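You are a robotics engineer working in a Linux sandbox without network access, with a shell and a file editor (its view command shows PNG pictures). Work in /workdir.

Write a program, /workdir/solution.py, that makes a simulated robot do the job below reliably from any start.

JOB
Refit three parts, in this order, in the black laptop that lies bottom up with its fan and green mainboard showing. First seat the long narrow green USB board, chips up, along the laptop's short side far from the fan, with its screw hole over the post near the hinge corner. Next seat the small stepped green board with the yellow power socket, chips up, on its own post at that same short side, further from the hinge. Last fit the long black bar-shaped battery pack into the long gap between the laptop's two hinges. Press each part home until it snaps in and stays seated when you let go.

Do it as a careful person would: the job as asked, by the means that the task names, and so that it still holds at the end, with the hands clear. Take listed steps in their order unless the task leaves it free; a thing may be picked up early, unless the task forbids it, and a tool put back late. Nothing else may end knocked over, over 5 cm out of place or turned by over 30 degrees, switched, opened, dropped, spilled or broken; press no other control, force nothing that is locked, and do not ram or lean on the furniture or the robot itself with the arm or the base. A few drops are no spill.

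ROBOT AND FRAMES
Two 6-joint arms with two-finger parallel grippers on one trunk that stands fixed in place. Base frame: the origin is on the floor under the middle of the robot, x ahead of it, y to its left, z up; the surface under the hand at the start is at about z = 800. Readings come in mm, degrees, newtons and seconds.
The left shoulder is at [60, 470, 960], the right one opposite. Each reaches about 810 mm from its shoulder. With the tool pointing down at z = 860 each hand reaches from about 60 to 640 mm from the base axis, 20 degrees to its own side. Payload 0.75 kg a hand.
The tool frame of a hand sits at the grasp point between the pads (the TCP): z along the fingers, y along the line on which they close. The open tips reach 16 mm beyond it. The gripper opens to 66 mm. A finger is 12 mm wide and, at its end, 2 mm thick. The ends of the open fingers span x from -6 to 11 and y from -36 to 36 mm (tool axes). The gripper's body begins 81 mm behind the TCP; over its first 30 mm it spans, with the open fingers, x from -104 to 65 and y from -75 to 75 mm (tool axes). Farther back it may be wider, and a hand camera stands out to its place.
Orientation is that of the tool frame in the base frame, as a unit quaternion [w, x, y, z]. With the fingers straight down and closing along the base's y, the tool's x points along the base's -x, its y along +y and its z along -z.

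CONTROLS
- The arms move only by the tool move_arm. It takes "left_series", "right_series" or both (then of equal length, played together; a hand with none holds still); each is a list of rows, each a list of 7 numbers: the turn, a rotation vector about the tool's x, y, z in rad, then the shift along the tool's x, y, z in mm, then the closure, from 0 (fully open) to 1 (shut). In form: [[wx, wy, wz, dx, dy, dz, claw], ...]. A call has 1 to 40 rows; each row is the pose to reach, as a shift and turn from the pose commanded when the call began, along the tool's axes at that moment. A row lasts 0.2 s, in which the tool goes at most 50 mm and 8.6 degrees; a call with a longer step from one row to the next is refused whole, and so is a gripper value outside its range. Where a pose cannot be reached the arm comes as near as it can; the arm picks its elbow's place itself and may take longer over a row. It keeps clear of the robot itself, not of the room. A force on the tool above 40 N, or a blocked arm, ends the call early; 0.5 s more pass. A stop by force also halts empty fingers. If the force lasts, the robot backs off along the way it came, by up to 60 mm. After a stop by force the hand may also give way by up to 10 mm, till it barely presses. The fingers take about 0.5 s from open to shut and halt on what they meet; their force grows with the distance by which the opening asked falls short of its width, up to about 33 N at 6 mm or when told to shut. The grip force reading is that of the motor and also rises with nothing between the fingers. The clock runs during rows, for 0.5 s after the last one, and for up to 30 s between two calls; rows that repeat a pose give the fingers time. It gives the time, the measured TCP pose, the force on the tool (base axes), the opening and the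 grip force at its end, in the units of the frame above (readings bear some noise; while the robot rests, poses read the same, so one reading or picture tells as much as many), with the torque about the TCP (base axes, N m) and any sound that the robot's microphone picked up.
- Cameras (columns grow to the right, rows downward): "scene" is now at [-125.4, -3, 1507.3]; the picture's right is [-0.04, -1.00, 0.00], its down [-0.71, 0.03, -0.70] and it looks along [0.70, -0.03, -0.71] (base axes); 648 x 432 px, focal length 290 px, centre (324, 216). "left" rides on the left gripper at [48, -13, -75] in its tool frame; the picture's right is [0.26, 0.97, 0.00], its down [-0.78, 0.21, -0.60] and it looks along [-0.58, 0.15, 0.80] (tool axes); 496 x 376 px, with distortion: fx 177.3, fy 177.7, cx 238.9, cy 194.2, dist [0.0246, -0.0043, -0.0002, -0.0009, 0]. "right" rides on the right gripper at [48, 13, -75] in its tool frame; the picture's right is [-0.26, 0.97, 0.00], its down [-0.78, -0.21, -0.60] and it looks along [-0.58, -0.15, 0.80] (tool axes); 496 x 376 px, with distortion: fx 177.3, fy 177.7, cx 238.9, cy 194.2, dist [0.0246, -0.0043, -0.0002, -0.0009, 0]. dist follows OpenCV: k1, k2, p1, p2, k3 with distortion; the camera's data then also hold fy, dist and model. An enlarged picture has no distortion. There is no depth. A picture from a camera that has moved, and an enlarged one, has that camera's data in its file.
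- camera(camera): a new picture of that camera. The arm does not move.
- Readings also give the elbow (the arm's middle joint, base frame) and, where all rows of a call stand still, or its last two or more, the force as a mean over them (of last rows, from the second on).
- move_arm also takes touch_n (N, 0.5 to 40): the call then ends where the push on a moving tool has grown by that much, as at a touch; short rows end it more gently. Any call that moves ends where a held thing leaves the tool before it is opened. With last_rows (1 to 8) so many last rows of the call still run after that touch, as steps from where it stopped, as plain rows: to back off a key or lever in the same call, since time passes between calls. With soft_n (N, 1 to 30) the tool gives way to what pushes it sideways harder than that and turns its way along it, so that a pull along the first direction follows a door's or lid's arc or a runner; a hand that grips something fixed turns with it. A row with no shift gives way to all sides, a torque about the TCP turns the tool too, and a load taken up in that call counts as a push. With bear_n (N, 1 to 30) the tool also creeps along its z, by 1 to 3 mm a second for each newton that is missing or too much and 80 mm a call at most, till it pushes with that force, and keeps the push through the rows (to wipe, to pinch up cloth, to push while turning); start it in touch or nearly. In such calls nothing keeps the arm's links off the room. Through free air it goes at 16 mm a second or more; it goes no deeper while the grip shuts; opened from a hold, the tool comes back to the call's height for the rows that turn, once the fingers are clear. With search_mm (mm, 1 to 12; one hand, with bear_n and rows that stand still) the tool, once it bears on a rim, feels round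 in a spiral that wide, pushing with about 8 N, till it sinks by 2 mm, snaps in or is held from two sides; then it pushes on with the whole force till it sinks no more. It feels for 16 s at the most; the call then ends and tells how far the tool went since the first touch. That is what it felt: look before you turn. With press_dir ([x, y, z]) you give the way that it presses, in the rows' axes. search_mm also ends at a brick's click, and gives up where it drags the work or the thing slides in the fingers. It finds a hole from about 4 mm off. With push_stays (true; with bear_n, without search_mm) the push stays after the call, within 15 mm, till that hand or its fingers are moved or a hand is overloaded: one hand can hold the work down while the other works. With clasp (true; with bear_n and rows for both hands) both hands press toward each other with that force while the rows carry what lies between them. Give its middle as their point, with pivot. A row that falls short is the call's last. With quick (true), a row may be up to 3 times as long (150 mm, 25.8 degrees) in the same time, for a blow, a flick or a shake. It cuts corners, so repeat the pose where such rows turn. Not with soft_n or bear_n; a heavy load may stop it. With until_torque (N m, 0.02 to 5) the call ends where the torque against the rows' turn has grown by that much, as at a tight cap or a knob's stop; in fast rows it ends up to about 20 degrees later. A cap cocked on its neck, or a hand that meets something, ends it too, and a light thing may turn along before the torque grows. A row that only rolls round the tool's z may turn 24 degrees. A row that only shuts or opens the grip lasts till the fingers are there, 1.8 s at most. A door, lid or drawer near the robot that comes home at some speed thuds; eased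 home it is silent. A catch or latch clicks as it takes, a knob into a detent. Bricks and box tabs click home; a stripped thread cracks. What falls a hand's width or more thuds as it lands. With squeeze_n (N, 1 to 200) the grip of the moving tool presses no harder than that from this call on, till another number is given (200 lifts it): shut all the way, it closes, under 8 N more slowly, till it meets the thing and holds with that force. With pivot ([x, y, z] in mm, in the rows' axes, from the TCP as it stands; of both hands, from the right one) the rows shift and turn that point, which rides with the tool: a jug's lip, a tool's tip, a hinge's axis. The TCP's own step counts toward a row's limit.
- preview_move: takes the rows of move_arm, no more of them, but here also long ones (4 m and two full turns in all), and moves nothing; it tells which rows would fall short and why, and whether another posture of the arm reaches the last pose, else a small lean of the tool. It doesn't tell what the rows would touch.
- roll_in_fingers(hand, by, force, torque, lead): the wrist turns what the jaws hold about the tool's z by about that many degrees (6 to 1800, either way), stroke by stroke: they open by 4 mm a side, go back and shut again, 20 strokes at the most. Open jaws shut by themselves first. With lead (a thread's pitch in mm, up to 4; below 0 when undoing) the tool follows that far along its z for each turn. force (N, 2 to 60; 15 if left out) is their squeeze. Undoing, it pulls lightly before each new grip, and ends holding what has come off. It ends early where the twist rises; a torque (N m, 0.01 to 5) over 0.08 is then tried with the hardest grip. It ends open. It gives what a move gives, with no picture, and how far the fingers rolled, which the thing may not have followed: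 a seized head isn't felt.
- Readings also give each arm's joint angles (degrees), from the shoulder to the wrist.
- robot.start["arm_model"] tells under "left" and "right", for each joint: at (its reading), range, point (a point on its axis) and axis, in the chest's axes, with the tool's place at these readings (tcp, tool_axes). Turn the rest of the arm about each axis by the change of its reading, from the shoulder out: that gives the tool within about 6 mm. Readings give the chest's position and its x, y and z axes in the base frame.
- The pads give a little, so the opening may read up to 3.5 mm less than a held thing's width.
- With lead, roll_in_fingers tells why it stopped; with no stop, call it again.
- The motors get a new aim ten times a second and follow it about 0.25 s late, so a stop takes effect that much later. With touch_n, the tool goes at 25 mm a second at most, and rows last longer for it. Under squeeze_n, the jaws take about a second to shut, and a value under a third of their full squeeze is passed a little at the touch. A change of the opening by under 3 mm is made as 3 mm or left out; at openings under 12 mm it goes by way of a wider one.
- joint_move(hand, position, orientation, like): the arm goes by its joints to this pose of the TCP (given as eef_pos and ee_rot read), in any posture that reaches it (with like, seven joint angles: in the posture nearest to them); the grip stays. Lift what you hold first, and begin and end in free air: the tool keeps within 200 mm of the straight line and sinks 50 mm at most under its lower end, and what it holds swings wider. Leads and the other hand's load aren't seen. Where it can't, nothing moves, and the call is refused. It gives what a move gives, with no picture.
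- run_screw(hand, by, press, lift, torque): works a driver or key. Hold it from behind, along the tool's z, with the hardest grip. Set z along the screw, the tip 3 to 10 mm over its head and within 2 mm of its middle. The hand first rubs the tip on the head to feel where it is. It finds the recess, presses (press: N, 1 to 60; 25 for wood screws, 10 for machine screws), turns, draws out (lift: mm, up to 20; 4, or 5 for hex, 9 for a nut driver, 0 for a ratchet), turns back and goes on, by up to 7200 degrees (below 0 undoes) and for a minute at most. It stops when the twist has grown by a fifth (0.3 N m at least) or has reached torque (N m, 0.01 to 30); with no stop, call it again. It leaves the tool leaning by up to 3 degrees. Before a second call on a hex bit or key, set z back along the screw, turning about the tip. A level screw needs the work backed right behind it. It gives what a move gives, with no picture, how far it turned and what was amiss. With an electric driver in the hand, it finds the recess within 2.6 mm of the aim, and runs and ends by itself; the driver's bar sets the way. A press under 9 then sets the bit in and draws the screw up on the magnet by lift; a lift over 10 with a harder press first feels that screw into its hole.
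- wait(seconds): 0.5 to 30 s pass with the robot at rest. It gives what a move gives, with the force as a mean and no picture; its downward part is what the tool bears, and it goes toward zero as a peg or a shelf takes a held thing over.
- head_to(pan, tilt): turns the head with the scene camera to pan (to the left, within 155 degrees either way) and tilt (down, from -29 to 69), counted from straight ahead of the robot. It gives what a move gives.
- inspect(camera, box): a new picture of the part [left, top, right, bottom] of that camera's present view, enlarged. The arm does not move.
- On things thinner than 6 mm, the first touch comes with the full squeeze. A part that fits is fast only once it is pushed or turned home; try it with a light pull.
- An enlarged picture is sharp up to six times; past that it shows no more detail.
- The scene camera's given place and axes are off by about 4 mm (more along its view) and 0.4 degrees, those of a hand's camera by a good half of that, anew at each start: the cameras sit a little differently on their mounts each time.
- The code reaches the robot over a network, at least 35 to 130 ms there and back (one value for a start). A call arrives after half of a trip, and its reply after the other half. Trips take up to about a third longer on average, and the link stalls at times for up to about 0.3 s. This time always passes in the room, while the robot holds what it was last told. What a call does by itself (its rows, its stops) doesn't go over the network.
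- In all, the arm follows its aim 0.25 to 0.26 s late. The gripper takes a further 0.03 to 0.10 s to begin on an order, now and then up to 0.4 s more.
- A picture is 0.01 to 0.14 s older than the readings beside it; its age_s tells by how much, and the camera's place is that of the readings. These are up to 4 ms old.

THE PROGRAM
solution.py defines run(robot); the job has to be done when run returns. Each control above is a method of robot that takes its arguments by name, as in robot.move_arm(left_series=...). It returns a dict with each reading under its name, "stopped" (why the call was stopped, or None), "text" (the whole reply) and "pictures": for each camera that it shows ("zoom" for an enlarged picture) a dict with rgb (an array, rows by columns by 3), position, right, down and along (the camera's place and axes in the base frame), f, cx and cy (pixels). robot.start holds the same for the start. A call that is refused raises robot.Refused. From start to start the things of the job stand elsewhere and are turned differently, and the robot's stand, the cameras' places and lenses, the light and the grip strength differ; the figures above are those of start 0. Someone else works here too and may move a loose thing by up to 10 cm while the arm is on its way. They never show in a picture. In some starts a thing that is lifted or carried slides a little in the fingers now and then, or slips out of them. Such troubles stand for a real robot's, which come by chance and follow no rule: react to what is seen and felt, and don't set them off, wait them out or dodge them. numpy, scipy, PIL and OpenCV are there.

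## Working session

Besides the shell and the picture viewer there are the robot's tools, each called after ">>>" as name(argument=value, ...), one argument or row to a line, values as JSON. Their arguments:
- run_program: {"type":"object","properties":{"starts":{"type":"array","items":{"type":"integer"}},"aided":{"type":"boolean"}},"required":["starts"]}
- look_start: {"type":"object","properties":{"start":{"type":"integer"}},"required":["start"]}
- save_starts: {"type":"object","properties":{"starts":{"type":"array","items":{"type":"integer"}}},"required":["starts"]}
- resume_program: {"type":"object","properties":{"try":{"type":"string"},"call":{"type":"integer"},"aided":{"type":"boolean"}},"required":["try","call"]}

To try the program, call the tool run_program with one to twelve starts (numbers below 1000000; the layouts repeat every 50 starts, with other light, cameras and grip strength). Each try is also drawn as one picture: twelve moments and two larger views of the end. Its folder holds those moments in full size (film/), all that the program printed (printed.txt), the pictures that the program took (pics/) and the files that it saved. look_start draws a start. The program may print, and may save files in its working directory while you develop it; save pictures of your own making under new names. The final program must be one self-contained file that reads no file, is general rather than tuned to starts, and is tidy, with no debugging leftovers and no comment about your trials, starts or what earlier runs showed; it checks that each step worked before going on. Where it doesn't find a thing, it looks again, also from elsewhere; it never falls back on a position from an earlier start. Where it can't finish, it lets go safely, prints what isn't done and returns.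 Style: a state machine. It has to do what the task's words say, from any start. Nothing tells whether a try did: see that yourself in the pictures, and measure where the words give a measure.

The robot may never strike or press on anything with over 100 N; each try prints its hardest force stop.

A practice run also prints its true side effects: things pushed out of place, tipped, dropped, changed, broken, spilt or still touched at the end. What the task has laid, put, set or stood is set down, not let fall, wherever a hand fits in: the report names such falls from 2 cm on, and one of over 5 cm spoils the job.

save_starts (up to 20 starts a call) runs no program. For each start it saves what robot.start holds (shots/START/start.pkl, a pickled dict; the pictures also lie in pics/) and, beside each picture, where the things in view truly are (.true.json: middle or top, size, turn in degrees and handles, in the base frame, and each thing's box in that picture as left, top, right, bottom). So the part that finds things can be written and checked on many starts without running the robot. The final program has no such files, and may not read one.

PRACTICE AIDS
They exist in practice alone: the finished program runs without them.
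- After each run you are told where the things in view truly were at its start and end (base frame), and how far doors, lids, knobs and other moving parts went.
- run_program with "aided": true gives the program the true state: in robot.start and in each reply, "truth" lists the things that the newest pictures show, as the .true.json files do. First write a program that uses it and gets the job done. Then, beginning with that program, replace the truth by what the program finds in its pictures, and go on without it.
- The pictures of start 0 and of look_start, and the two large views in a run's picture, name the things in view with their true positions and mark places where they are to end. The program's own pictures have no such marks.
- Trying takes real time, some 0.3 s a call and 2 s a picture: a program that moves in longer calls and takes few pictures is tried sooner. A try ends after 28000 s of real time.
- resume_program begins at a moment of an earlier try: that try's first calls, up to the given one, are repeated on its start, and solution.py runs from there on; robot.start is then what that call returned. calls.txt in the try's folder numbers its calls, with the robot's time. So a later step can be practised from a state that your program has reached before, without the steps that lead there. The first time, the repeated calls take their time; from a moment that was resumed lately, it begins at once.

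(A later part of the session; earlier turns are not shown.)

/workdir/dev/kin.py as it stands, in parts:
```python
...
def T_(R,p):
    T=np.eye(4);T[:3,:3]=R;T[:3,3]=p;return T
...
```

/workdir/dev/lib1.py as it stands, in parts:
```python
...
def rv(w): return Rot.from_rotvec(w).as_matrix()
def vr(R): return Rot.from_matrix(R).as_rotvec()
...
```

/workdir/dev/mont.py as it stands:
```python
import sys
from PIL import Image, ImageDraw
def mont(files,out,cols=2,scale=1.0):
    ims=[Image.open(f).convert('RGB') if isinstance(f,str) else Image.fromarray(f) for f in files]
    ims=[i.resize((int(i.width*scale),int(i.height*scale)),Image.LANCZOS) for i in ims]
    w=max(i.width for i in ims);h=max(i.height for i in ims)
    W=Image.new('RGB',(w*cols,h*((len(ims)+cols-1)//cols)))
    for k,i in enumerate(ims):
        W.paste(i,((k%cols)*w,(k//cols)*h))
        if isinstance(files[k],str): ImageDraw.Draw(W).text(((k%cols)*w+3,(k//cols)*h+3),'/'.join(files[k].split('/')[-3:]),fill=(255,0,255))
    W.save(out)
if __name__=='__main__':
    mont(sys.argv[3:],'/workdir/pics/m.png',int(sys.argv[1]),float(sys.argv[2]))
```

View /workdir/pics/m.png

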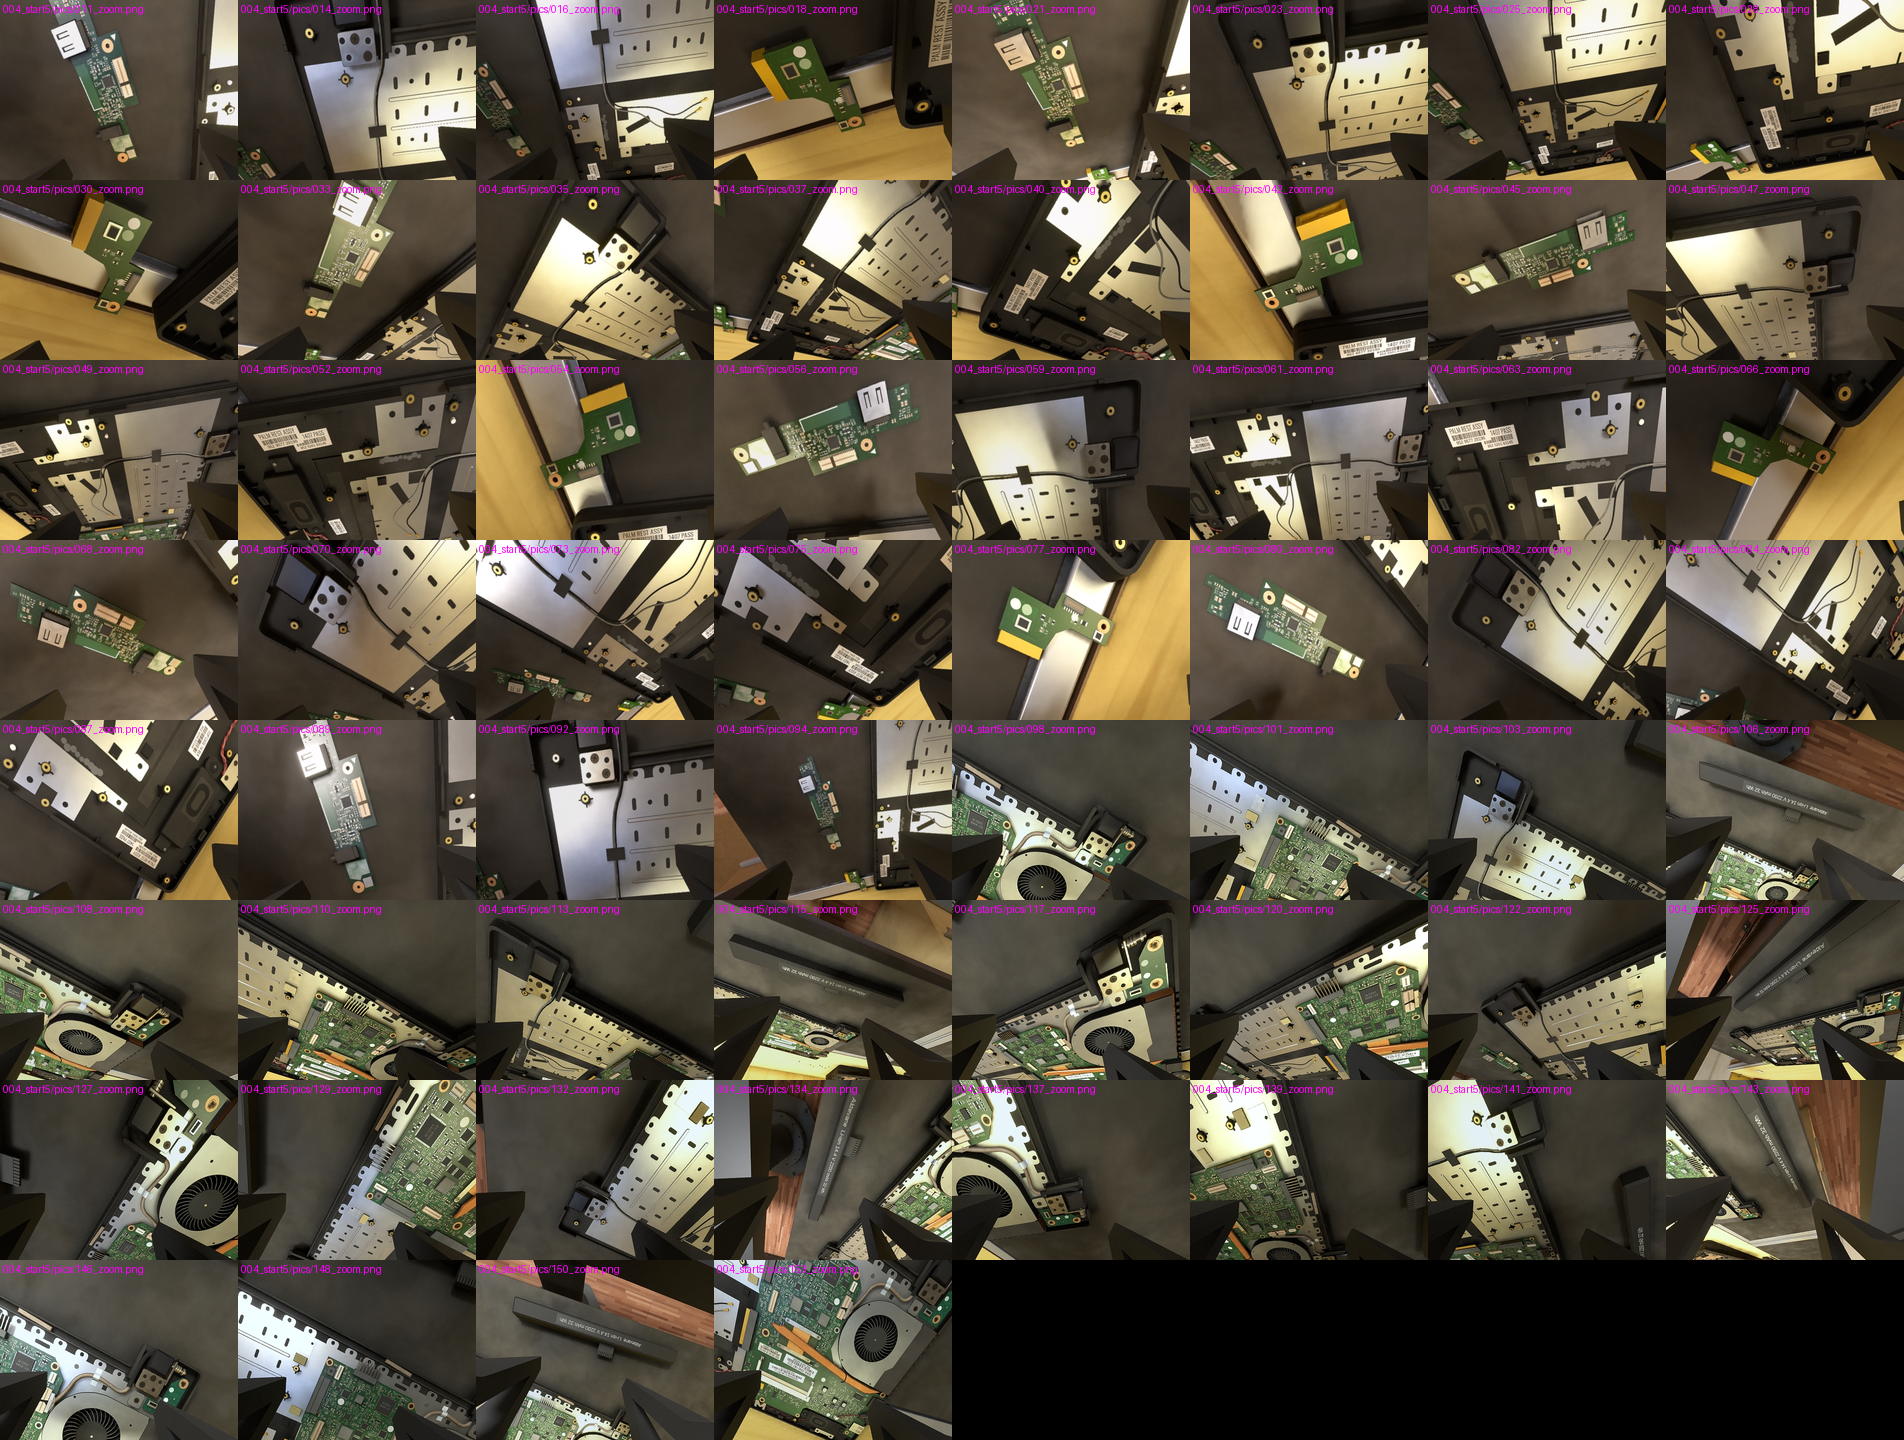

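```bash
cd /workdir; cat > dev/sfm.py <<'E'
import pickle,sys,cv2,numpy as np
sys.path.insert(0,'/workdir/dev')
from kin import *
from scipy.optimize import least_squares
from scipy.sparse import lil_matrix
def camT(p): return T_(Rot.from_matrix(np.array([p['right'],p['down'],p['along']]).T).as_matrix(),p['position'])
def K_(p): return np.array([[p['f'],0,p['cx']-.5],[0,p['f'],p['cy']-.5],[0,0,1]])
def plane_H(p,C,F,x0,y0,res,z):
    """pixel (col,row) of ortho -> image; ortho: col = -y, row = -x of frame F; (x0,y0) top-left"""
    M=np.linalg.inv(C)@F
    A=np.array([[0,-res,x0],[-res,0,y0],[0,0,z],[0,0,1]])
    return K_(p)@(M@A)[:3]
def ortho(p,C,F,x0,y0,res,z,w,h,img=None):
    H=plane_H(p,C,F,x0,y0,res,z)
    im=p['rgb'] if img is None else img
    o=cv2.warpPerspective(im,H,(w,h),flags=cv2.INTER_CUBIC|cv2.WARP_INVERSE_MAP)
    m=cv2.warpPerspective(np.ones(im.shape[:2],np.uint8),H,(w,h),flags=cv2.INTER_NEAREST|cv2.WARP_INVERSE_MAP)
    cc,rr=np.meshgrid(np.arange(w),np.arange(h)); m=m*(H[2,0]*cc+H[2,1]*rr+H[2,2]>0)
    return o,m.astype(np.uint8),H
if __name__=='__main__':
    log=pickle.load(open('runs/004_start5/log.pkl','rb'))
    sift=cv2.SIFT_create(contrastThreshold=0.02); feats=[]
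    res=.3
    for e in log:
        p=e['pic'];C=camT(p)
        g=cv2.cvtColor(p['rgb'],cv2.COLOR_RGB2GRAY).astype(np.float32)
        g=(255*np.sqrt(g/255)).astype(np.uint8)
        o,m,H=ortho(p,C,np.eye(4),640,300,res,807,int(520/res),int(420/res),g)
        m=cv2.erode(m,np.ones((9,9),np.uint8))
        kp=sift.detect(o,m)
        for k in kp:k.angle=0
        kp=list({(round(k.pt[0],1),round(k.pt[1],1)):k for k in kp if k.size<14}.values())
        kp,d=sift.compute(o,kp)
        P=np.array([k.pt for k in kp]); uv=cv2.perspectiveTransform(P[None],H)[0]
        d=np.sqrt(d/d.sum(1,keepdims=True)).astype(np.float32)
        feats.append((P*res,uv,d))
    print([len(f[0]) for f in feats])
    bf=cv2.BFMatcher(); M=[]
    for i in range(len(log)):
        for j in range(i):
            A,B=feats[i],feats[j]
            D=np.linalg.norm(A[0][:,None]-B[0][None],axis=2)<35
            if D.sum()<20: continue
            S=np.where(D,A[2]@B[2].T,0); b=S.argmax(1); s1=S.max(1); back=S.argmax(0)
            S[np.arange(len(b)),b]=0; s2=S.max(1)
            ok=(np.sqrt(2-2*np.minimum(s1,1))<.8*np.sqrt(2-2*s2))&(s1>.88)&(back[b]==np.arange(len(b)))
            a=np.nonzero(ok)[0];b=b[a]
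            if len(a)<12: continue
            Hh,inl=cv2.findHomography(A[0][a],B[0][b],cv2.RANSAC,2.5)
            if Hh is None or inl.sum()<12 or inl.mean()<.4: continue
            inl=inl.ravel()>0; M.append((i,j,a[inl],b[inl]))
    pickle.dump((feats,M),open('dev/m.pkl','wb'))
    cnt=np.zeros(len(log),int)
    for i,j,a,b in M: cnt[i]+=len(a);cnt[j]+=len(a)
    print(cnt)
E
time python3 dev/sfm.py
```

```text
[5670, 5121, 6505, 1846, 1096, 487, 412, 905, 161, 557, 682, 922, 777, 211, 613, 633, 1034, 789, 269, 738, 465, 1186, 673, 186, 451, 400, 724, 429, 131, 429, 398, 916, 669, 88, 449, 441, 816, 643, 381, 401, 915, 1672, 2882, 1265, 3674, 2334, 4450, 2250, 2015, 3638, 3746, 1898, 2958, 1789, 2377, 1024, 3231, 1295, 3463, 2218, 1785, 912, 1798, 3461, 6487]
[ 8545 11186  8892  5688  1677  1918  1262  3554   367  2088  2118  3415
  2269   341  1702  1366  2849  2226   701  1694   814  2528  1957   256
  1481   901  2589  1720   256  1794  1021  3329  1597   148  1734  1748
  3105  1939   956   791  3495  2172  3907   973  4308  1976  4166  1662
  1368  1981  4253  1653  2095  1954  2860   690  3601  1136  3077  1346
  1939  1193  2403  4305  4295]
real	3m7.277s
user	4m5.007s
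sys	0m26.951s
```

```bash
cd /workdir; cat > dev/ba.py <<'E'
import pickle,sys,cv2,numpy as np
sys.path.insert(0,'/workdir/dev')
from sfm import *
from scipy.sparse import coo_matrix,csr_matrix,block_diag,bsr_matrix
from scipy.sparse.csgraph import connected_components
log=pickle.load(open('runs/004_start5/log.pkl','rb')); feats,M=pickle.load(open('dev/m.pkl','rb'))
off=np.cumsum([0]+[len(f[0]) for f in feats]); N=off[-1]
I=np.concatenate([off[i]+a for i,j,a,b in M]);Jx=np.concatenate([off[j]+b for i,j,a,b in M])
n,lab=connected_components(coo_matrix((np.ones(len(I)),(I,Jx)),(N,N)),directed=False)
img=np.repeat(np.arange(len(log)),np.diff(off)); UV=np.vstack([f[1] for f in feats])
cam=np.maximum(img-4,0)
size=np.bincount(lab); key=lab*100+img; u,c=np.unique(key,return_counts=True); dup=np.isin(key,u[c>1])
keep=(size[lab]>=3)&~dup
ncam=np.bincount(np.unique((lab*100+cam)[keep])//100,minlength=n); keep&=ncam[lab]>=3
lab,img,cam,UV=lab[keep],img[keep],cam[keep],UV[keep]; _,lab=np.unique(lab,return_inverse=True)
print(len(lab),lab.max()+1)
C0=np.array([camT(e['pic']) for e in log[4:]]); C=C0.copy(); nc=len(C)
f=np.array([e['pic']['f'] for e in log])[img]; c=np.array([[e['pic']['cx']-.5,e['pic']['cy']-.5] for e in log])[img]
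xy=(UV-c)/f[:,None]; ray=np.einsum('nij,nj->ni',C[cam,:3,:3],np.c_[xy,np.ones(len(xy))])
P=C[cam,:3,3]+ray*((807-C[cam,2,3])/ray[:,2])[:,None]
X=np.array([np.bincount(lab,P[:,k])/np.bincount(lab) for k in range(3)]).T; npnt=len(X)
sig=np.tile([6,6,6,.06,.06,.06],(nc,1));sig[0]=[.5,.5,.5,.002,.002,.002]
for it in range(45):
    R=C[cam,:3,:3]; d=np.einsum('nji,nj->ni',R,X[lab]-C[cam,:3,3])
    r=(d[:,:2]/d[:,2:]-xy)*f[:,None]; e=np.linalg.norm(r,axis=1)
    s=max(.5,30*.75**it); w=1/(1+(e/s)**2)/max(s,1)**1
    Jd=np.zeros((len(d),2,3));Jd[:,0,0]=Jd[:,1,1]=1/d[:,2];Jd[:,:,2]=-d[:,:2]/d[:,2:]**2;Jd*=f[:,None,None]
    JX=np.einsum('nij,nkj->nik',Jd,R); rel=X[lab]-C[cam,:3,3]
    Jc=np.concatenate([-JX,np.cross(JX,rel[:,None,:])],2)
    U=np.zeros((nc,6,6));np.add.at(U,cam,np.einsum('n,nia,nib->nab',w,Jc,Jc))
    V=np.zeros((npnt,3,3));np.add.at(V,lab,np.einsum('n,nia,nib->nab',w,JX,JX))
    gc=np.zeros((nc,6));np.add.at(gc,cam,np.einsum('n,nia,ni->na',w,Jc,r))
    gp=np.zeros((npnt,3));np.add.at(gp,lab,np.einsum('n,nia,ni->na',w,JX,r))
    pz=1/(3 if it<6 else 300)**2; V[:,2,2]+=pz; gp[:,2]+=pz*(X[:,2]-807); V+=np.eye(3)*1e-5
    pr=np.array([np.r_[a[:3,3]-b[:3,3],vr(a[:3,:3]@b[:3,:3].T)] for a,b in zip(C,C0)])
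    U+=np.array([np.diag(1/x**2) for x in sig]); gc+=pr/sig**2
    Wb=np.einsum('n,nia,nib->nab',w,Jc,JX)
    rows=(cam[:,None,None]*6+np.arange(6)[None,:,None]+0*Wb).astype(int).ravel();cols=(lab[:,None,None]*3+np.arange(3)[None,None,:]+0*Wb).astype(int).ravel()
    W=csr_matrix((Wb.ravel(),(rows,cols)),(nc*6,npnt*3))
    Vi=bsr_matrix((np.linalg.inv(V),np.arange(npnt),np.arange(npnt+1))).tocsr()
    S=block_diag(list(U)).toarray()-(W@Vi@W.T).toarray()
    dc=-np.linalg.solve(S,gc.ravel()-W@(Vi@gp.ravel())); dp=-Vi@(gp.ravel()+W.T@dc)
    dc=dc.reshape(-1,6);X+=dp.reshape(-1,3)
    for k in range(nc): C[k,:3,3]+=dc[k,:3];C[k,:3,:3]=rv(dc[k,3:])@C[k,:3,:3]
    if it%9==0 or it==44:print(it,np.median(e),np.percentile(e,90))
for k in range(nc): print(k+4,log[k+4]['h'],(cam==k).sum(),np.median(e[cam==k]).round(2),pr[k,:3].round(1),np.degrees(pr[k,3:]).round(1))
good=np.bincount(lab,e<.8)>=4
pickle.dump(dict(C=np.array([C[0]]*4+list(C)),X=X[good]),open('dev/ba.pkl','wb'))
E
time python3 dev/ba.py
```

```text
30411 4948
0 11.027368665456075 20.423797041186592
9 0.30087645452889916 1.1075237093274632
18 0.23574950187364413 1.120429465642963
27 0.23189892842603127 1.1405879348379317
36 0.2316981152744776 1.14269375076652
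44 0.23170864218577444 1.142326209683189
4 scene 5697 0.22 [-0.2 -0.7 -0. ] [-0.3  0.  -0.2]
5 right 305 0.22 [ 0.4  3.6 -1.3] [ 0.6 -0.8 -2.4]
6 right 189 0.23 [-0.8  4.  -2.2] [ 0.8 -0.8 -2.4]
7 right 481 0.25 [-0.6  3.5 -2.3] [ 0.7 -0.9 -2.4]
8 right 84 0.2 [-0.1  3.  -0. ] [ 1.7 -0.7 -1.7]
9 right 340 0.25 [-1.   4.1 -0.2] [ 1.7 -0.5 -1.6]
10 right 324 0.28 [-1.7  4.2 -1.2] [ 1.8 -0.2 -1.6]
11 right 506 0.29 [-1.1  4.2 -1. ] [ 1.7 -0.4 -1.6]
12 right 360 0.22 [-0.7  4.1 -0.7] [ 1.7 -0.6 -1.6]
13 right 66 0.23 [-2.   1.9  0.3] [ 1.2 -0.2 -2.2]
14 right 246 0.39 [-2.2  3.1  0.5] [ 1.2 -0.2 -2.2]
15 right 188 0.31 [-3.7  3.9 -0.7] [ 1.5  0.2 -1.9]
16 right 420 0.3 [-3.2  3.9 -0.2] [ 1.4  0.1 -2. ]
17 right 352 0.23 [-2.8  3.4  0.2] [ 1.3 -0.  -2.1]
18 right 116 0.18 [-4.5 -0.   0.4] [ 0.1  0.1 -2.6]
19 right 285 0.29 [-3.9  0.   0.7] [-0.1  0.  -2.6]
20 right 136 0.28 [-4.7  1.  -0.3] [ 0.2  0.2 -2.6]
21 right 390 0.31 [-4.6  0.8 -0.5] [ 0.2  0.2 -2.6]
22 right 279 0.21 [-4.1  0.6 -0.3] [ 0.2  0.3 -2.5]
23 right 62 0.21 [-5.5  0.2 -1.8] [ 0.7 -0.8 -2.4]
24 right 247 0.22 [-5.   0.9 -1.7] [ 0.5 -0.7 -2.4]
25 right 133 0.29 [-5.6  1.6 -2.5] [ 0.6 -0.4 -2.4]
26 right 359 0.24 [-5.4  1.4 -2.2] [ 0.6 -0.5 -2.3]
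27 right 211 0.21 [-5.5  1.  -2.1] [ 0.5 -0.5 -2.3]
28 right 57 0.41 [ 1.3  1.  -0.1] [ 1.4 -1.7 -1.6]
29 right 277 0.26 [ 1.6  1.9 -0.5] [ 1.2 -1.3 -1.8]
30 right 149 0.33 [ 1.   2.1 -1.7] [ 1.3 -1.1 -1.8]
31 right 491 0.31 [ 1.2  1.7 -1.6] [ 1.3 -1.3 -1.7]
32 right 260 0.2 [ 1.6  1.5 -1.3] [ 1.2 -1.3 -1.7]
33 right 47 0.34 [ 3.6 -0.8  1.9] [ 0.9 -0.2 -2.5]
34 right 276 0.23 [3.4 0.2 1.8] [ 0.6 -0.5 -2.6]
35 right 206 0.28 [2.3 1.1 1.8] [ 1.1 -0.2 -2.4]
36 right 412 0.26 [2.6 1.1 1.4] [ 0.9 -0.3 -2.5]
37 right 302 0.21 [3.3 0.4 1.4] [ 0.9 -0.2 -2.5]
38 right 171 0.29 [-0.3  2.8 -2.7] [-0.3 -0.9 -2.6]
39 right 160 0.22 [-0.7  3.2 -3.5] [-0.2 -0.7 -2.6]
40 right 549 0.29 [-0.3  4.8 -1.8] [ 0.5 -1.  -2.4]
41 left 493 0.23 [3.8 0.  1.3] [-3.   2.   2.3]
42 left 995 0.2 [4.3 1.6 3. ] [-2.9  2.4  1.7]
43 left 191 0.33 [4.9 2.4 4.6] [-2.6  2.8  0.9]
44 left 1074 0.25 [3.2 0.  2.6] [-2.6  2.7  2. ]
45 left 506 0.27 [ 2.7  1.3 -1. ] [-2.   2.   3.3]
46 left 1148 0.23 [3.4 2.3 0.1] [-1.8  2.5  2.7]
47 left 394 0.31 [4.1 2.2 1.4] [-1.5  3.   2.2]
48 left 358 0.22 [ 1.9  0.8 -0.3] [-1.1  2.8  2.9]
49 left 700 0.27 [ 2.7 -1.2 -0.7] [-3.   1.5  2.9]
50 left 1078 0.22 [ 3.3 -0.4  0.6] [-2.7  2.1  2.6]
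51 left 350 0.31 [ 4.1 -0.3  1.9] [-2.3  2.5  2.3]
52 left 540 0.22 [ 1.3 -2.   0. ] [-2.4  2.3  2.6]
53 left 474 0.22 [ 0.6 -0.7 -2.7] [-3.2  2.2  2.4]
54 left 712 0.2 [ 1.3 -0.  -1.1] [-2.9  2.7  1.7]
55 left 169 0.38 [3.1 0.6 0.7] [-2.6  3.1  1. ]
56 left 914 0.21 [ 0.2 -1.2 -1.6] [-2.6  2.8  2.1]
57 left 319 0.29 [ 1.5  1.9 -1.1] [-2.1  2.3  2.8]
58 left 954 0.23 [2.6 3.1 0.8] [-2.1  3.1  2. ]
59 left 344 0.25 [3.4 3.2 2.1] [-1.8  3.4  0.9]
60 left 497 0.21 [1.5 2.  0.5] [-1.5  3.2  2.3]
61 left 300 0.29 [4.8 1.5 1.8] [-3.6  1.8  1.9]
62 left 678 0.19 [5.1 4.  3.9] [-3.5  2.1  0.9]
63 left 1081 0.22 [5.5 1.3 3.5] [-3.4  2.3  1.8]
64 left 1009 0.18 [3.4 4.4 2.1] [-3.4  2.2  0.6]
real	0m5.517s
user	0m5.483s
sys	0m0.176s
```

```bash
cd /workdir; cat > dev/t2.py <<'E'
import pickle,sys,cv2,numpy as np
sys.path.insert(0,'/workdir/dev')
from sfm import *
B=pickle.load(open('dev/ba.pkl','rb'));X=B['X']
TL=T_(rv([0,0,np.radians(-11)]),[461,73,800]);Y=(X-TL[:3,3])@TL[:3,:3]
def plane(P,thr=.25):
    best=None;rng=np.random.default_rng(0)
    A=np.c_[P[:,:2]-P[:,:2].mean(0),np.ones(len(P))]
    for i in range(500):
        k=rng.choice(len(P),3,replace=False)
        try:c=np.linalg.solve(A[k],P[k,2])
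        except: continue
        m=np.abs(A@c-P[:,2])<thr
        if best is None or m.sum()>best.sum():best=m
    c=np.linalg.lstsq(A[best],P[best,2],rcond=None)[0];return np.degrees(c[:2]).round(2),c[2].round(2),best.sum(),len(P),P[:,:2].mean(0).round()
box=lambda P,x0,x1,y0,y1:P[(P[:,0]>x0)&(P[:,0]<x1)&(P[:,1]>y0)&(P[:,1]<y1)]
print('plate',plane(box(Y,-95,60,-170,-35)))
print('plate2',plane(box(Y,-100,-80,-130,130)))
print('main',plane(box(Y,-70,90,-25,60)))
print('usb',plane(box(X,350,470,-170,-130)))
print('jack',plane(box(X,505,552,-158,-126)))
print('bat',plane(box(X,260,300,50,250)))
print('desk',plane(box(X,600,700,-250,300)))
E
python3 dev/t2.py
```

```text
plate (array([ 0.25, -0.67]), np.float64(9.45), np.int64(195), 377, array([ -13., -116.]))
plate2 (array([-4.58, -0.68]), np.float64(7.7), np.int64(109), 190, array([-87.,  25.]))
main (array([ 0.08, -0.67]), np.float64(11.6), np.int64(612), 1172, array([-33.,  15.]))
usb (array([ 0.22, -0.35]), np.float64(801.74), np.int64(216), 388, array([ 407., -154.]))
jack (array([ 0.45, -5.86]), np.float64(806.04), np.int64(30), 73, array([ 527., -143.]))
bat (array([ 0.19, -0.64]), np.float64(815.07), np.int64(236), 247, array([275., 145.]))/workdir/dev/t2.py:8: RuntimeWarning: Mean of empty slice.
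  A=np.c_[P[:,:2]-P[:,:2].mean(0),np.ones(len(P))]
numpy/_core/_methods.py:136: RuntimeWarning: invalid value encountered in divide
  ret = um.true_divide(
Traceback (most recent call last):
  File "/workdir/dev/t2.py", line 23, in <module>
    print('desk',plane(box(X,600,700,-250,300)))
                 ~~~~~^^^^^^^^^^^^^^^^^^^^^^^^^
  File "/workdir/dev/t2.py", line 10, in plane
    k=rng.choice(len(P),3,replace=False)
  File "numpy/random/_generator.pyx", line 864, in numpy.random._generator.Generator.choice
ValueError: a must be a positive integer unless no samples are taken
```

```bash
cd /workdir; cat > dev/recon.py <<'E'
import pickle,sys,cv2,numpy as np
sys.path.insert(0,'/workdir/dev')
from sfm import *
from PIL import Image,ImageDraw
log=pickle.load(open('/workdir/runs/004_start5/log.pkl','rb'))
B=pickle.load(open('/workdir/dev/ba.pkl','rb'))
Rz=rv([0,0,np.radians(-11)])
n=Rz@np.array([-np.radians(.17),np.radians(.66),1]);n/=np.linalg.norm(n)
Rl=rv(np.cross(n,[0,0,1])); c=np.array([461,73,810.]); G=T_(Rl,c-Rl@c)
CS=[G@C for C in B['C']]; X=B['X']@Rl.T+G[:3,3]
TL=T_(Rz,[461,73,800])
def views(F,x0,y0,res,z,w,h,minres=0,scene=False,cover=.05):
    out=[]
    for i,(e,C) in enumerate(zip(log,CS)):
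        if e['h']=='scene' and not scene: continue
        m=ortho(e['pic'],C,F,x0,y0,res*8,z,w//8,h//8,np.zeros(e['pic']['rgb'].shape[:2],np.uint8))[1]
        if m.mean()>cover: out.append(i)
    return out
def median_ortho(F,x0,y0,res,z,w,h,ids=None):
    ids=ids or views(F,x0,y0,res,z,w,h); S=[]
    for i in ids:
        o,m,_=ortho(log[i]['pic'],CS[i],F,x0,y0,res,z,w,h); o=o.astype(np.float16); o[m==0]=np.nan; S.append(o)
    import warnings; warnings.simplefilter('ignore')
    return np.nan_to_num(np.nanmedian(np.array(S),0)).astype(np.uint8)
def grid(im,x0,y0,res,step=10,gamma=1.):
    im=(255*(im/255.)**gamma).astype(np.uint8)
    I=Image.fromarray(im);d=ImageDraw.Draw(I);h,w=im.shape[:2]
    xs=np.arange(np.ceil((x0-h*res)/step)*step,x0,step);ys=np.arange(np.ceil((y0-w*res)/step)*step,y0,step)
    for x in xs: d.text((2,(x0-x)/res-5),f'{x:.0f}',fill=(0,255,255))
    for y in ys: d.text(((y0-y)/res-8,2),f'{y:.0f}',fill=(0,255,255))
    for x in xs:
        for y in ys:
            u,v=round((y0-y)/res),round((x0-x)/res); d.line([u-2,v,u+2,v],fill=(255,0,255)); d.line([u,v-2,u,v+2],fill=(255,0,255))
    return np.array(I)
def sweep(F,x0,y0,res,zs,w,h,ids=None,win=5):
    ids=ids or views(F,x0,y0,res,zs[len(zs)//2],w,h)
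    Ls={i:np.log(cv2.cvtColor(log[i]['pic']['rgb'],cv2.COLOR_RGB2GRAY).astype(np.float32)+12) for i in ids}
    best=np.full((h,w),-9.);Z=np.zeros((h,w));col=np.zeros((h,w,3));
    for z in zs:
        sx=np.zeros((h,w),np.float32);sy=sx.copy();ss=sx.copy();n=sx.copy();cs=np.zeros((h,w,3),np.float32)
        for i in ids:
            o,m,_=ortho(log[i]['pic'],CS[i],F,x0,y0,res,z,w,h,Ls[i]);m=cv2.erode(m,np.ones((5,5),np.uint8))
            gx=cv2.Sobel(o,cv2.CV_32F,1,0)/8/res;gy=cv2.Sobel(o,cv2.CV_32F,0,1)/8/res
            k=m/np.sqrt(cv2.blur(gx*gx+gy*gy,(win,win))+.15**2);gx*=k;gy*=k
            sx+=gx;sy+=gy;ss+=gx*gx+gy*gy;n+=m
            cs+=ortho(log[i]['pic'],CS[i],F,x0,y0,res,z,w,h)[0]*m[...,None]
        sc=cv2.GaussianBlur((sx*sx+sy*sy-ss)/np.maximum(n*(n-1),6),(0,0),win/3)
        b=sc>best;best[b]=sc[b];Z[b]=z;col[b]=(cs/np.maximum(n,1)[...,None])[b]
    return Z,best,col.astype(np.uint8)
if __name__=='__main__':
    x0,y0,res,w,h=125,-100,.2,400,1250
    zs=np.arange(4,24,.25)
    Z,S,col=sweep(TL,x0,y0,res,zs,w,h)
    pickle.dump((Z,S,col),open('dev/sw_right.pkl','wb'))
    cm=cv2.applyColorMap(((Z-4)/20*255).astype(np.uint8),cv2.COLORMAP_TURBO)[...,::-1]*(S>.04)[...,None]
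    bar=cv2.applyColorMap(np.clip(((x0-np.arange(h)*res)/10+10-4)/20*255,0,255).astype(np.uint8)[:,None].repeat(30,1),cv2.COLORMAP_TURBO)[...,::-1]
    Image.fromarray(np.hstack([grid(col,x0,y0,res,gamma=.7),grid(median_ortho(TL,x0,y0,res,7.3,w,h),x0,y0,res,gamma=.7),grid(cm.astype(np.uint8),x0,y0,res),bar])).save('pics/m.png')
E
time python3 dev/recon.py
```

```text
real	1m17.287s
user	1m25.194s
sys	0m19.645s
```

View /workdir/pics/m.png

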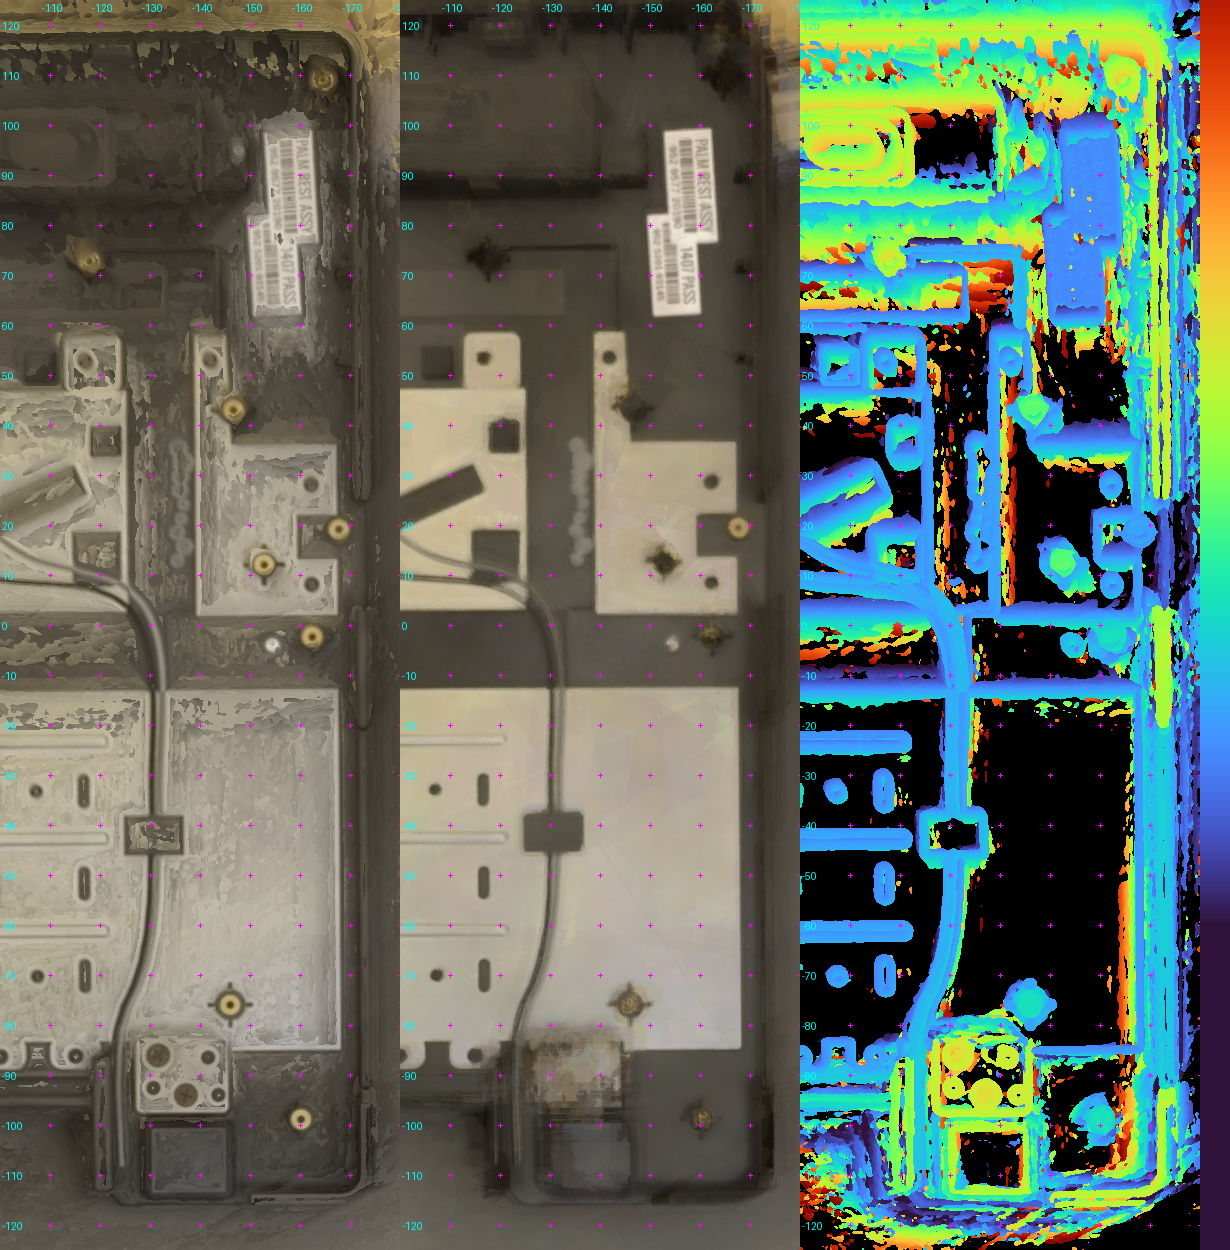

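```bash
cd /workdir; cat > dev/t3.py <<'E'
import sys; sys.path.insert(0,'/workdir/dev')
from recon import *
Z,S,col=pickle.load(open('dev/sw_right.pkl','rb'))
def zat(Z,S,x0,y0,res,x,y,r=1.5):
    u,v,k=int((y0-y)/res),int((x0-x)/res),int(r/res);z=Z[v-k:v+k+1,u-k:u+k+1];s=S[v-k:v+k+1,u-k:u+k+1]
    return np.percentile(z[s>=np.median(s)],[25,50,75])
for n,x,y in [('hingepost',-76,-146),('corner',-98.6,-160.2),('p-2',-2.2,-162.4),('pin',-3.8,-154.2),('p12',12.2,-152.8),('p19',19.3,-167.7),('p43',43,-146.5),('slot',-51,-117),('hole',28.5,-162.3),('label',85,-158),('hingeplate',-86,-141),('wall-10',-10,-172.3),('wall50',50,-172.3),('wall-50',-50,-172.3),('wall15',15,-172.3),('wall-100',-100,-173),('cable',-25,-131),('tape',-45,-131)]:
    print(n,zat(Z,S,125,-100,.2,x,y))
I=T_(np.eye(3),[0,0,800])
out=[]
for (x0,y0,res,w,h,zs) in [(470,-126,.1,460,1200,np.arange(-1,9,.2)),(555,-122,.05,800,1200,np.arange(-1,10,.2))]:
    Z,S,col=sweep(I,x0,y0,res,zs,w,h,ids=views(I,x0,y0,res,3,w,h,cover=.7),win=9 if res>.07 else 15)
    pickle.dump((Z,S,col),open(f'dev/sw_{x0}.pkl','wb'))
    cm=cv2.applyColorMap(((Z+1)/11*255).astype(np.uint8),cv2.COLORMAP_TURBO)[...,::-1]*(S>.04)[...,None]
    if res>.07: out+=[grid(median_ortho(I,x0,y0,res,1.5,w,h),x0,y0,res,5,gamma=.7),grid(cm.astype(np.uint8),x0,y0,res,5)]
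    else: out+=[np.vstack([grid(col[::2,::2],x0,y0,.1,5,gamma=.7),grid(cm.astype(np.uint8)[::2,::2],x0,y0,.1,5)])]
bar=cv2.applyColorMap((np.arange(1200)[::-1]//100/11*255).astype(np.uint8)[:,None].repeat(30,1),cv2.COLORMAP_TURBO)[...,::-1]
Image.fromarray(np.hstack(out+[bar])).save('pics/m.png')
E
time python3 dev/t3.py
```

```text
hingepost [10.5 10.5 10.5]
corner [10.5  10.5  10.75]
p-2 [10.5 10.5 10.5]
pin [9.   9.25 9.25]
p12 [12.25 12.5  12.5 ]
p19 [8.25 8.25 8.25]
p43 [12.25 12.5  12.5 ]
slot [8. 8. 8.]
hole [8.   8.25 8.5 ]
label [7.5  7.5  7.75]
hingeplate [15.25 15.25 15.25]
wall-10 [14.25 14.25 14.5 ]
wall50 [14.5  14.75 15.25]
wall-50 [9.5  9.5  9.75]
wall15 [6.   6.25 6.25]
wall-100 [14.25 14.75 14.75]
cable [8.75 8.75 8.75]
tape [8.5  8.75 9.  ]
real	0m43.420s
user	0m58.455s
sys	0m3.819s
```

View /workdir/pics/m.png

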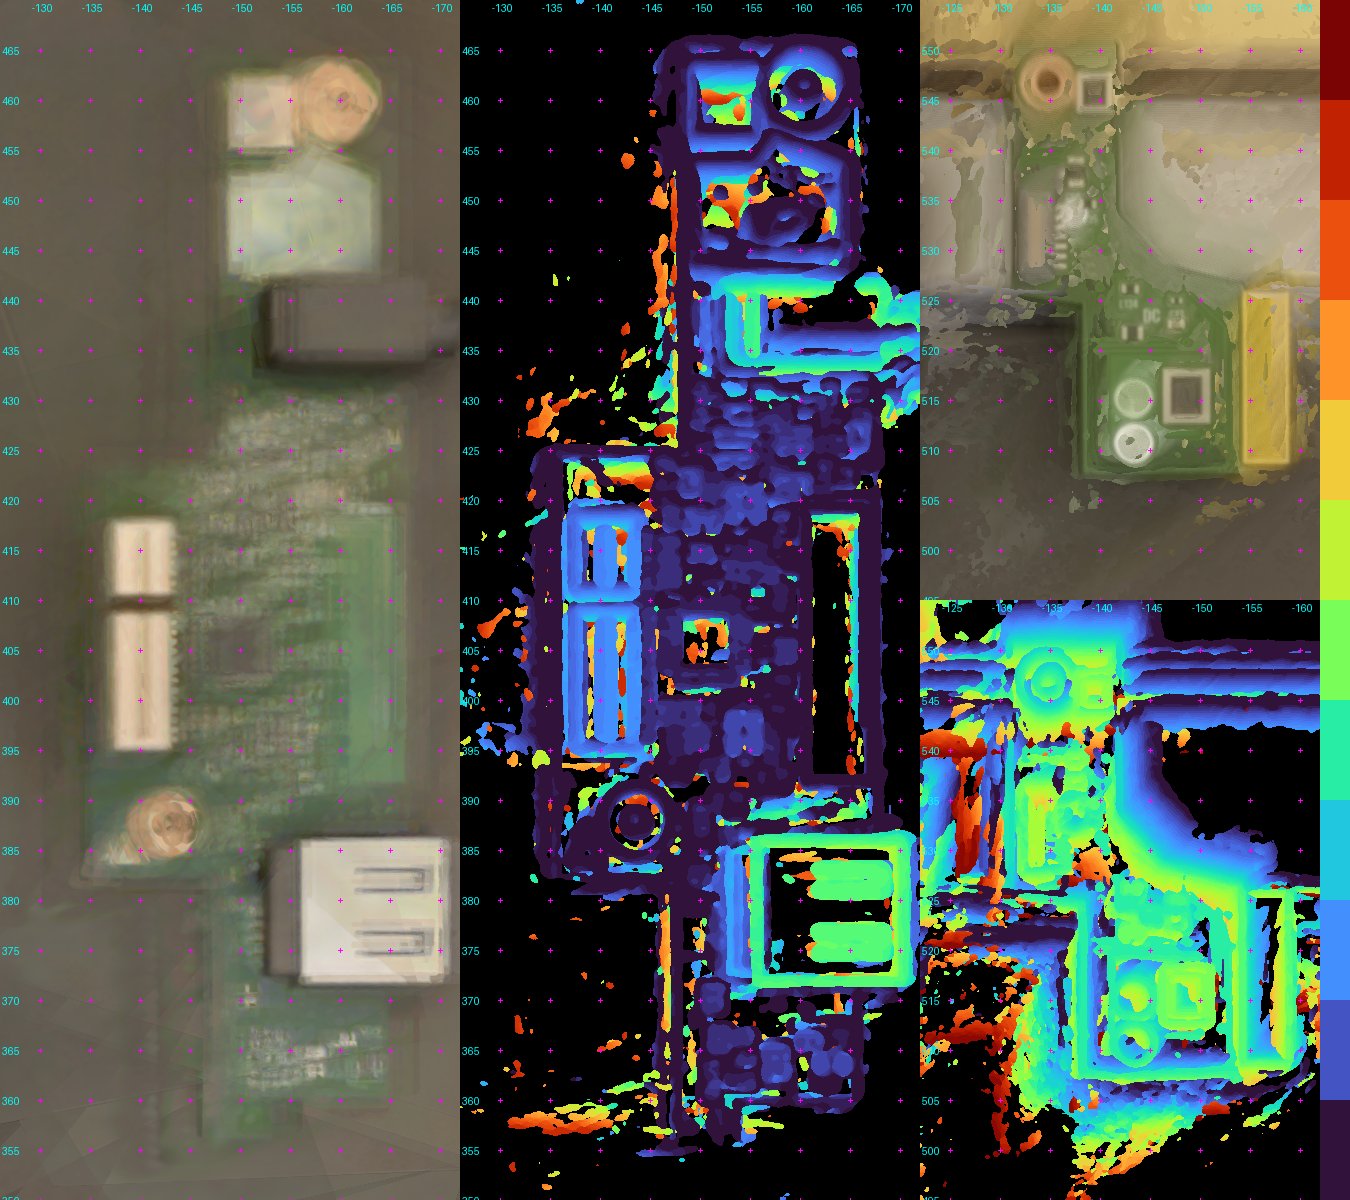

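```bash
cd /workdir; cat > dev/t4.py <<'E'
import sys; sys.path.insert(0,'/workdir/dev')
from recon import *
I=T_(np.eye(3),[0,0,800])
out=[]
for nm,(F,x0,y0,res,w,h,zs) in dict(bay=(TL,-55,140,.16,1750,420,np.arange(-2,21,.4)),bat=(I,310,290,.16,1750,350,np.arange(-2,21,.4))).items():
    Z,S,col=sweep(F,x0,y0,res,zs,w,h,ids=views(F,x0,y0,res,8,w,h,cover=.15),win=7)
    pickle.dump((Z,S,col),open(f'dev/sw_{nm}.pkl','wb'))
    cm=cv2.applyColorMap(((Z+2)/23*255).astype(np.uint8),cv2.COLORMAP_TURBO)[...,::-1]*(S>.02)[...,None]
    out+=[grid(median_ortho(F,x0,y0,res,8 if nm=='bay' else 14,w,h),x0,y0,res,10,gamma=.6),grid(cm.astype(np.uint8),x0,y0,res,10)]
Image.fromarray(np.vstack(out)).save('pics/m.png')
E
time python3 dev/t4.py; cp pics/m.png pics/m1.png; python3 dev/mont.py 3 1.25 runs/004_start5/pics/{106,115,150,110,113,108}_zoom.png; python3 -c "
from PIL import Image;import numpy as np
a=np.array(Image.open('/workdir/pics/m.png'));Image.fromarray((255*(a/255)**.55).astype(np.uint8)).save('/workdir/pics/m.png')"
```

```text
real	1m16.187s
user	1m32.283s
sys	0m11.832s
```

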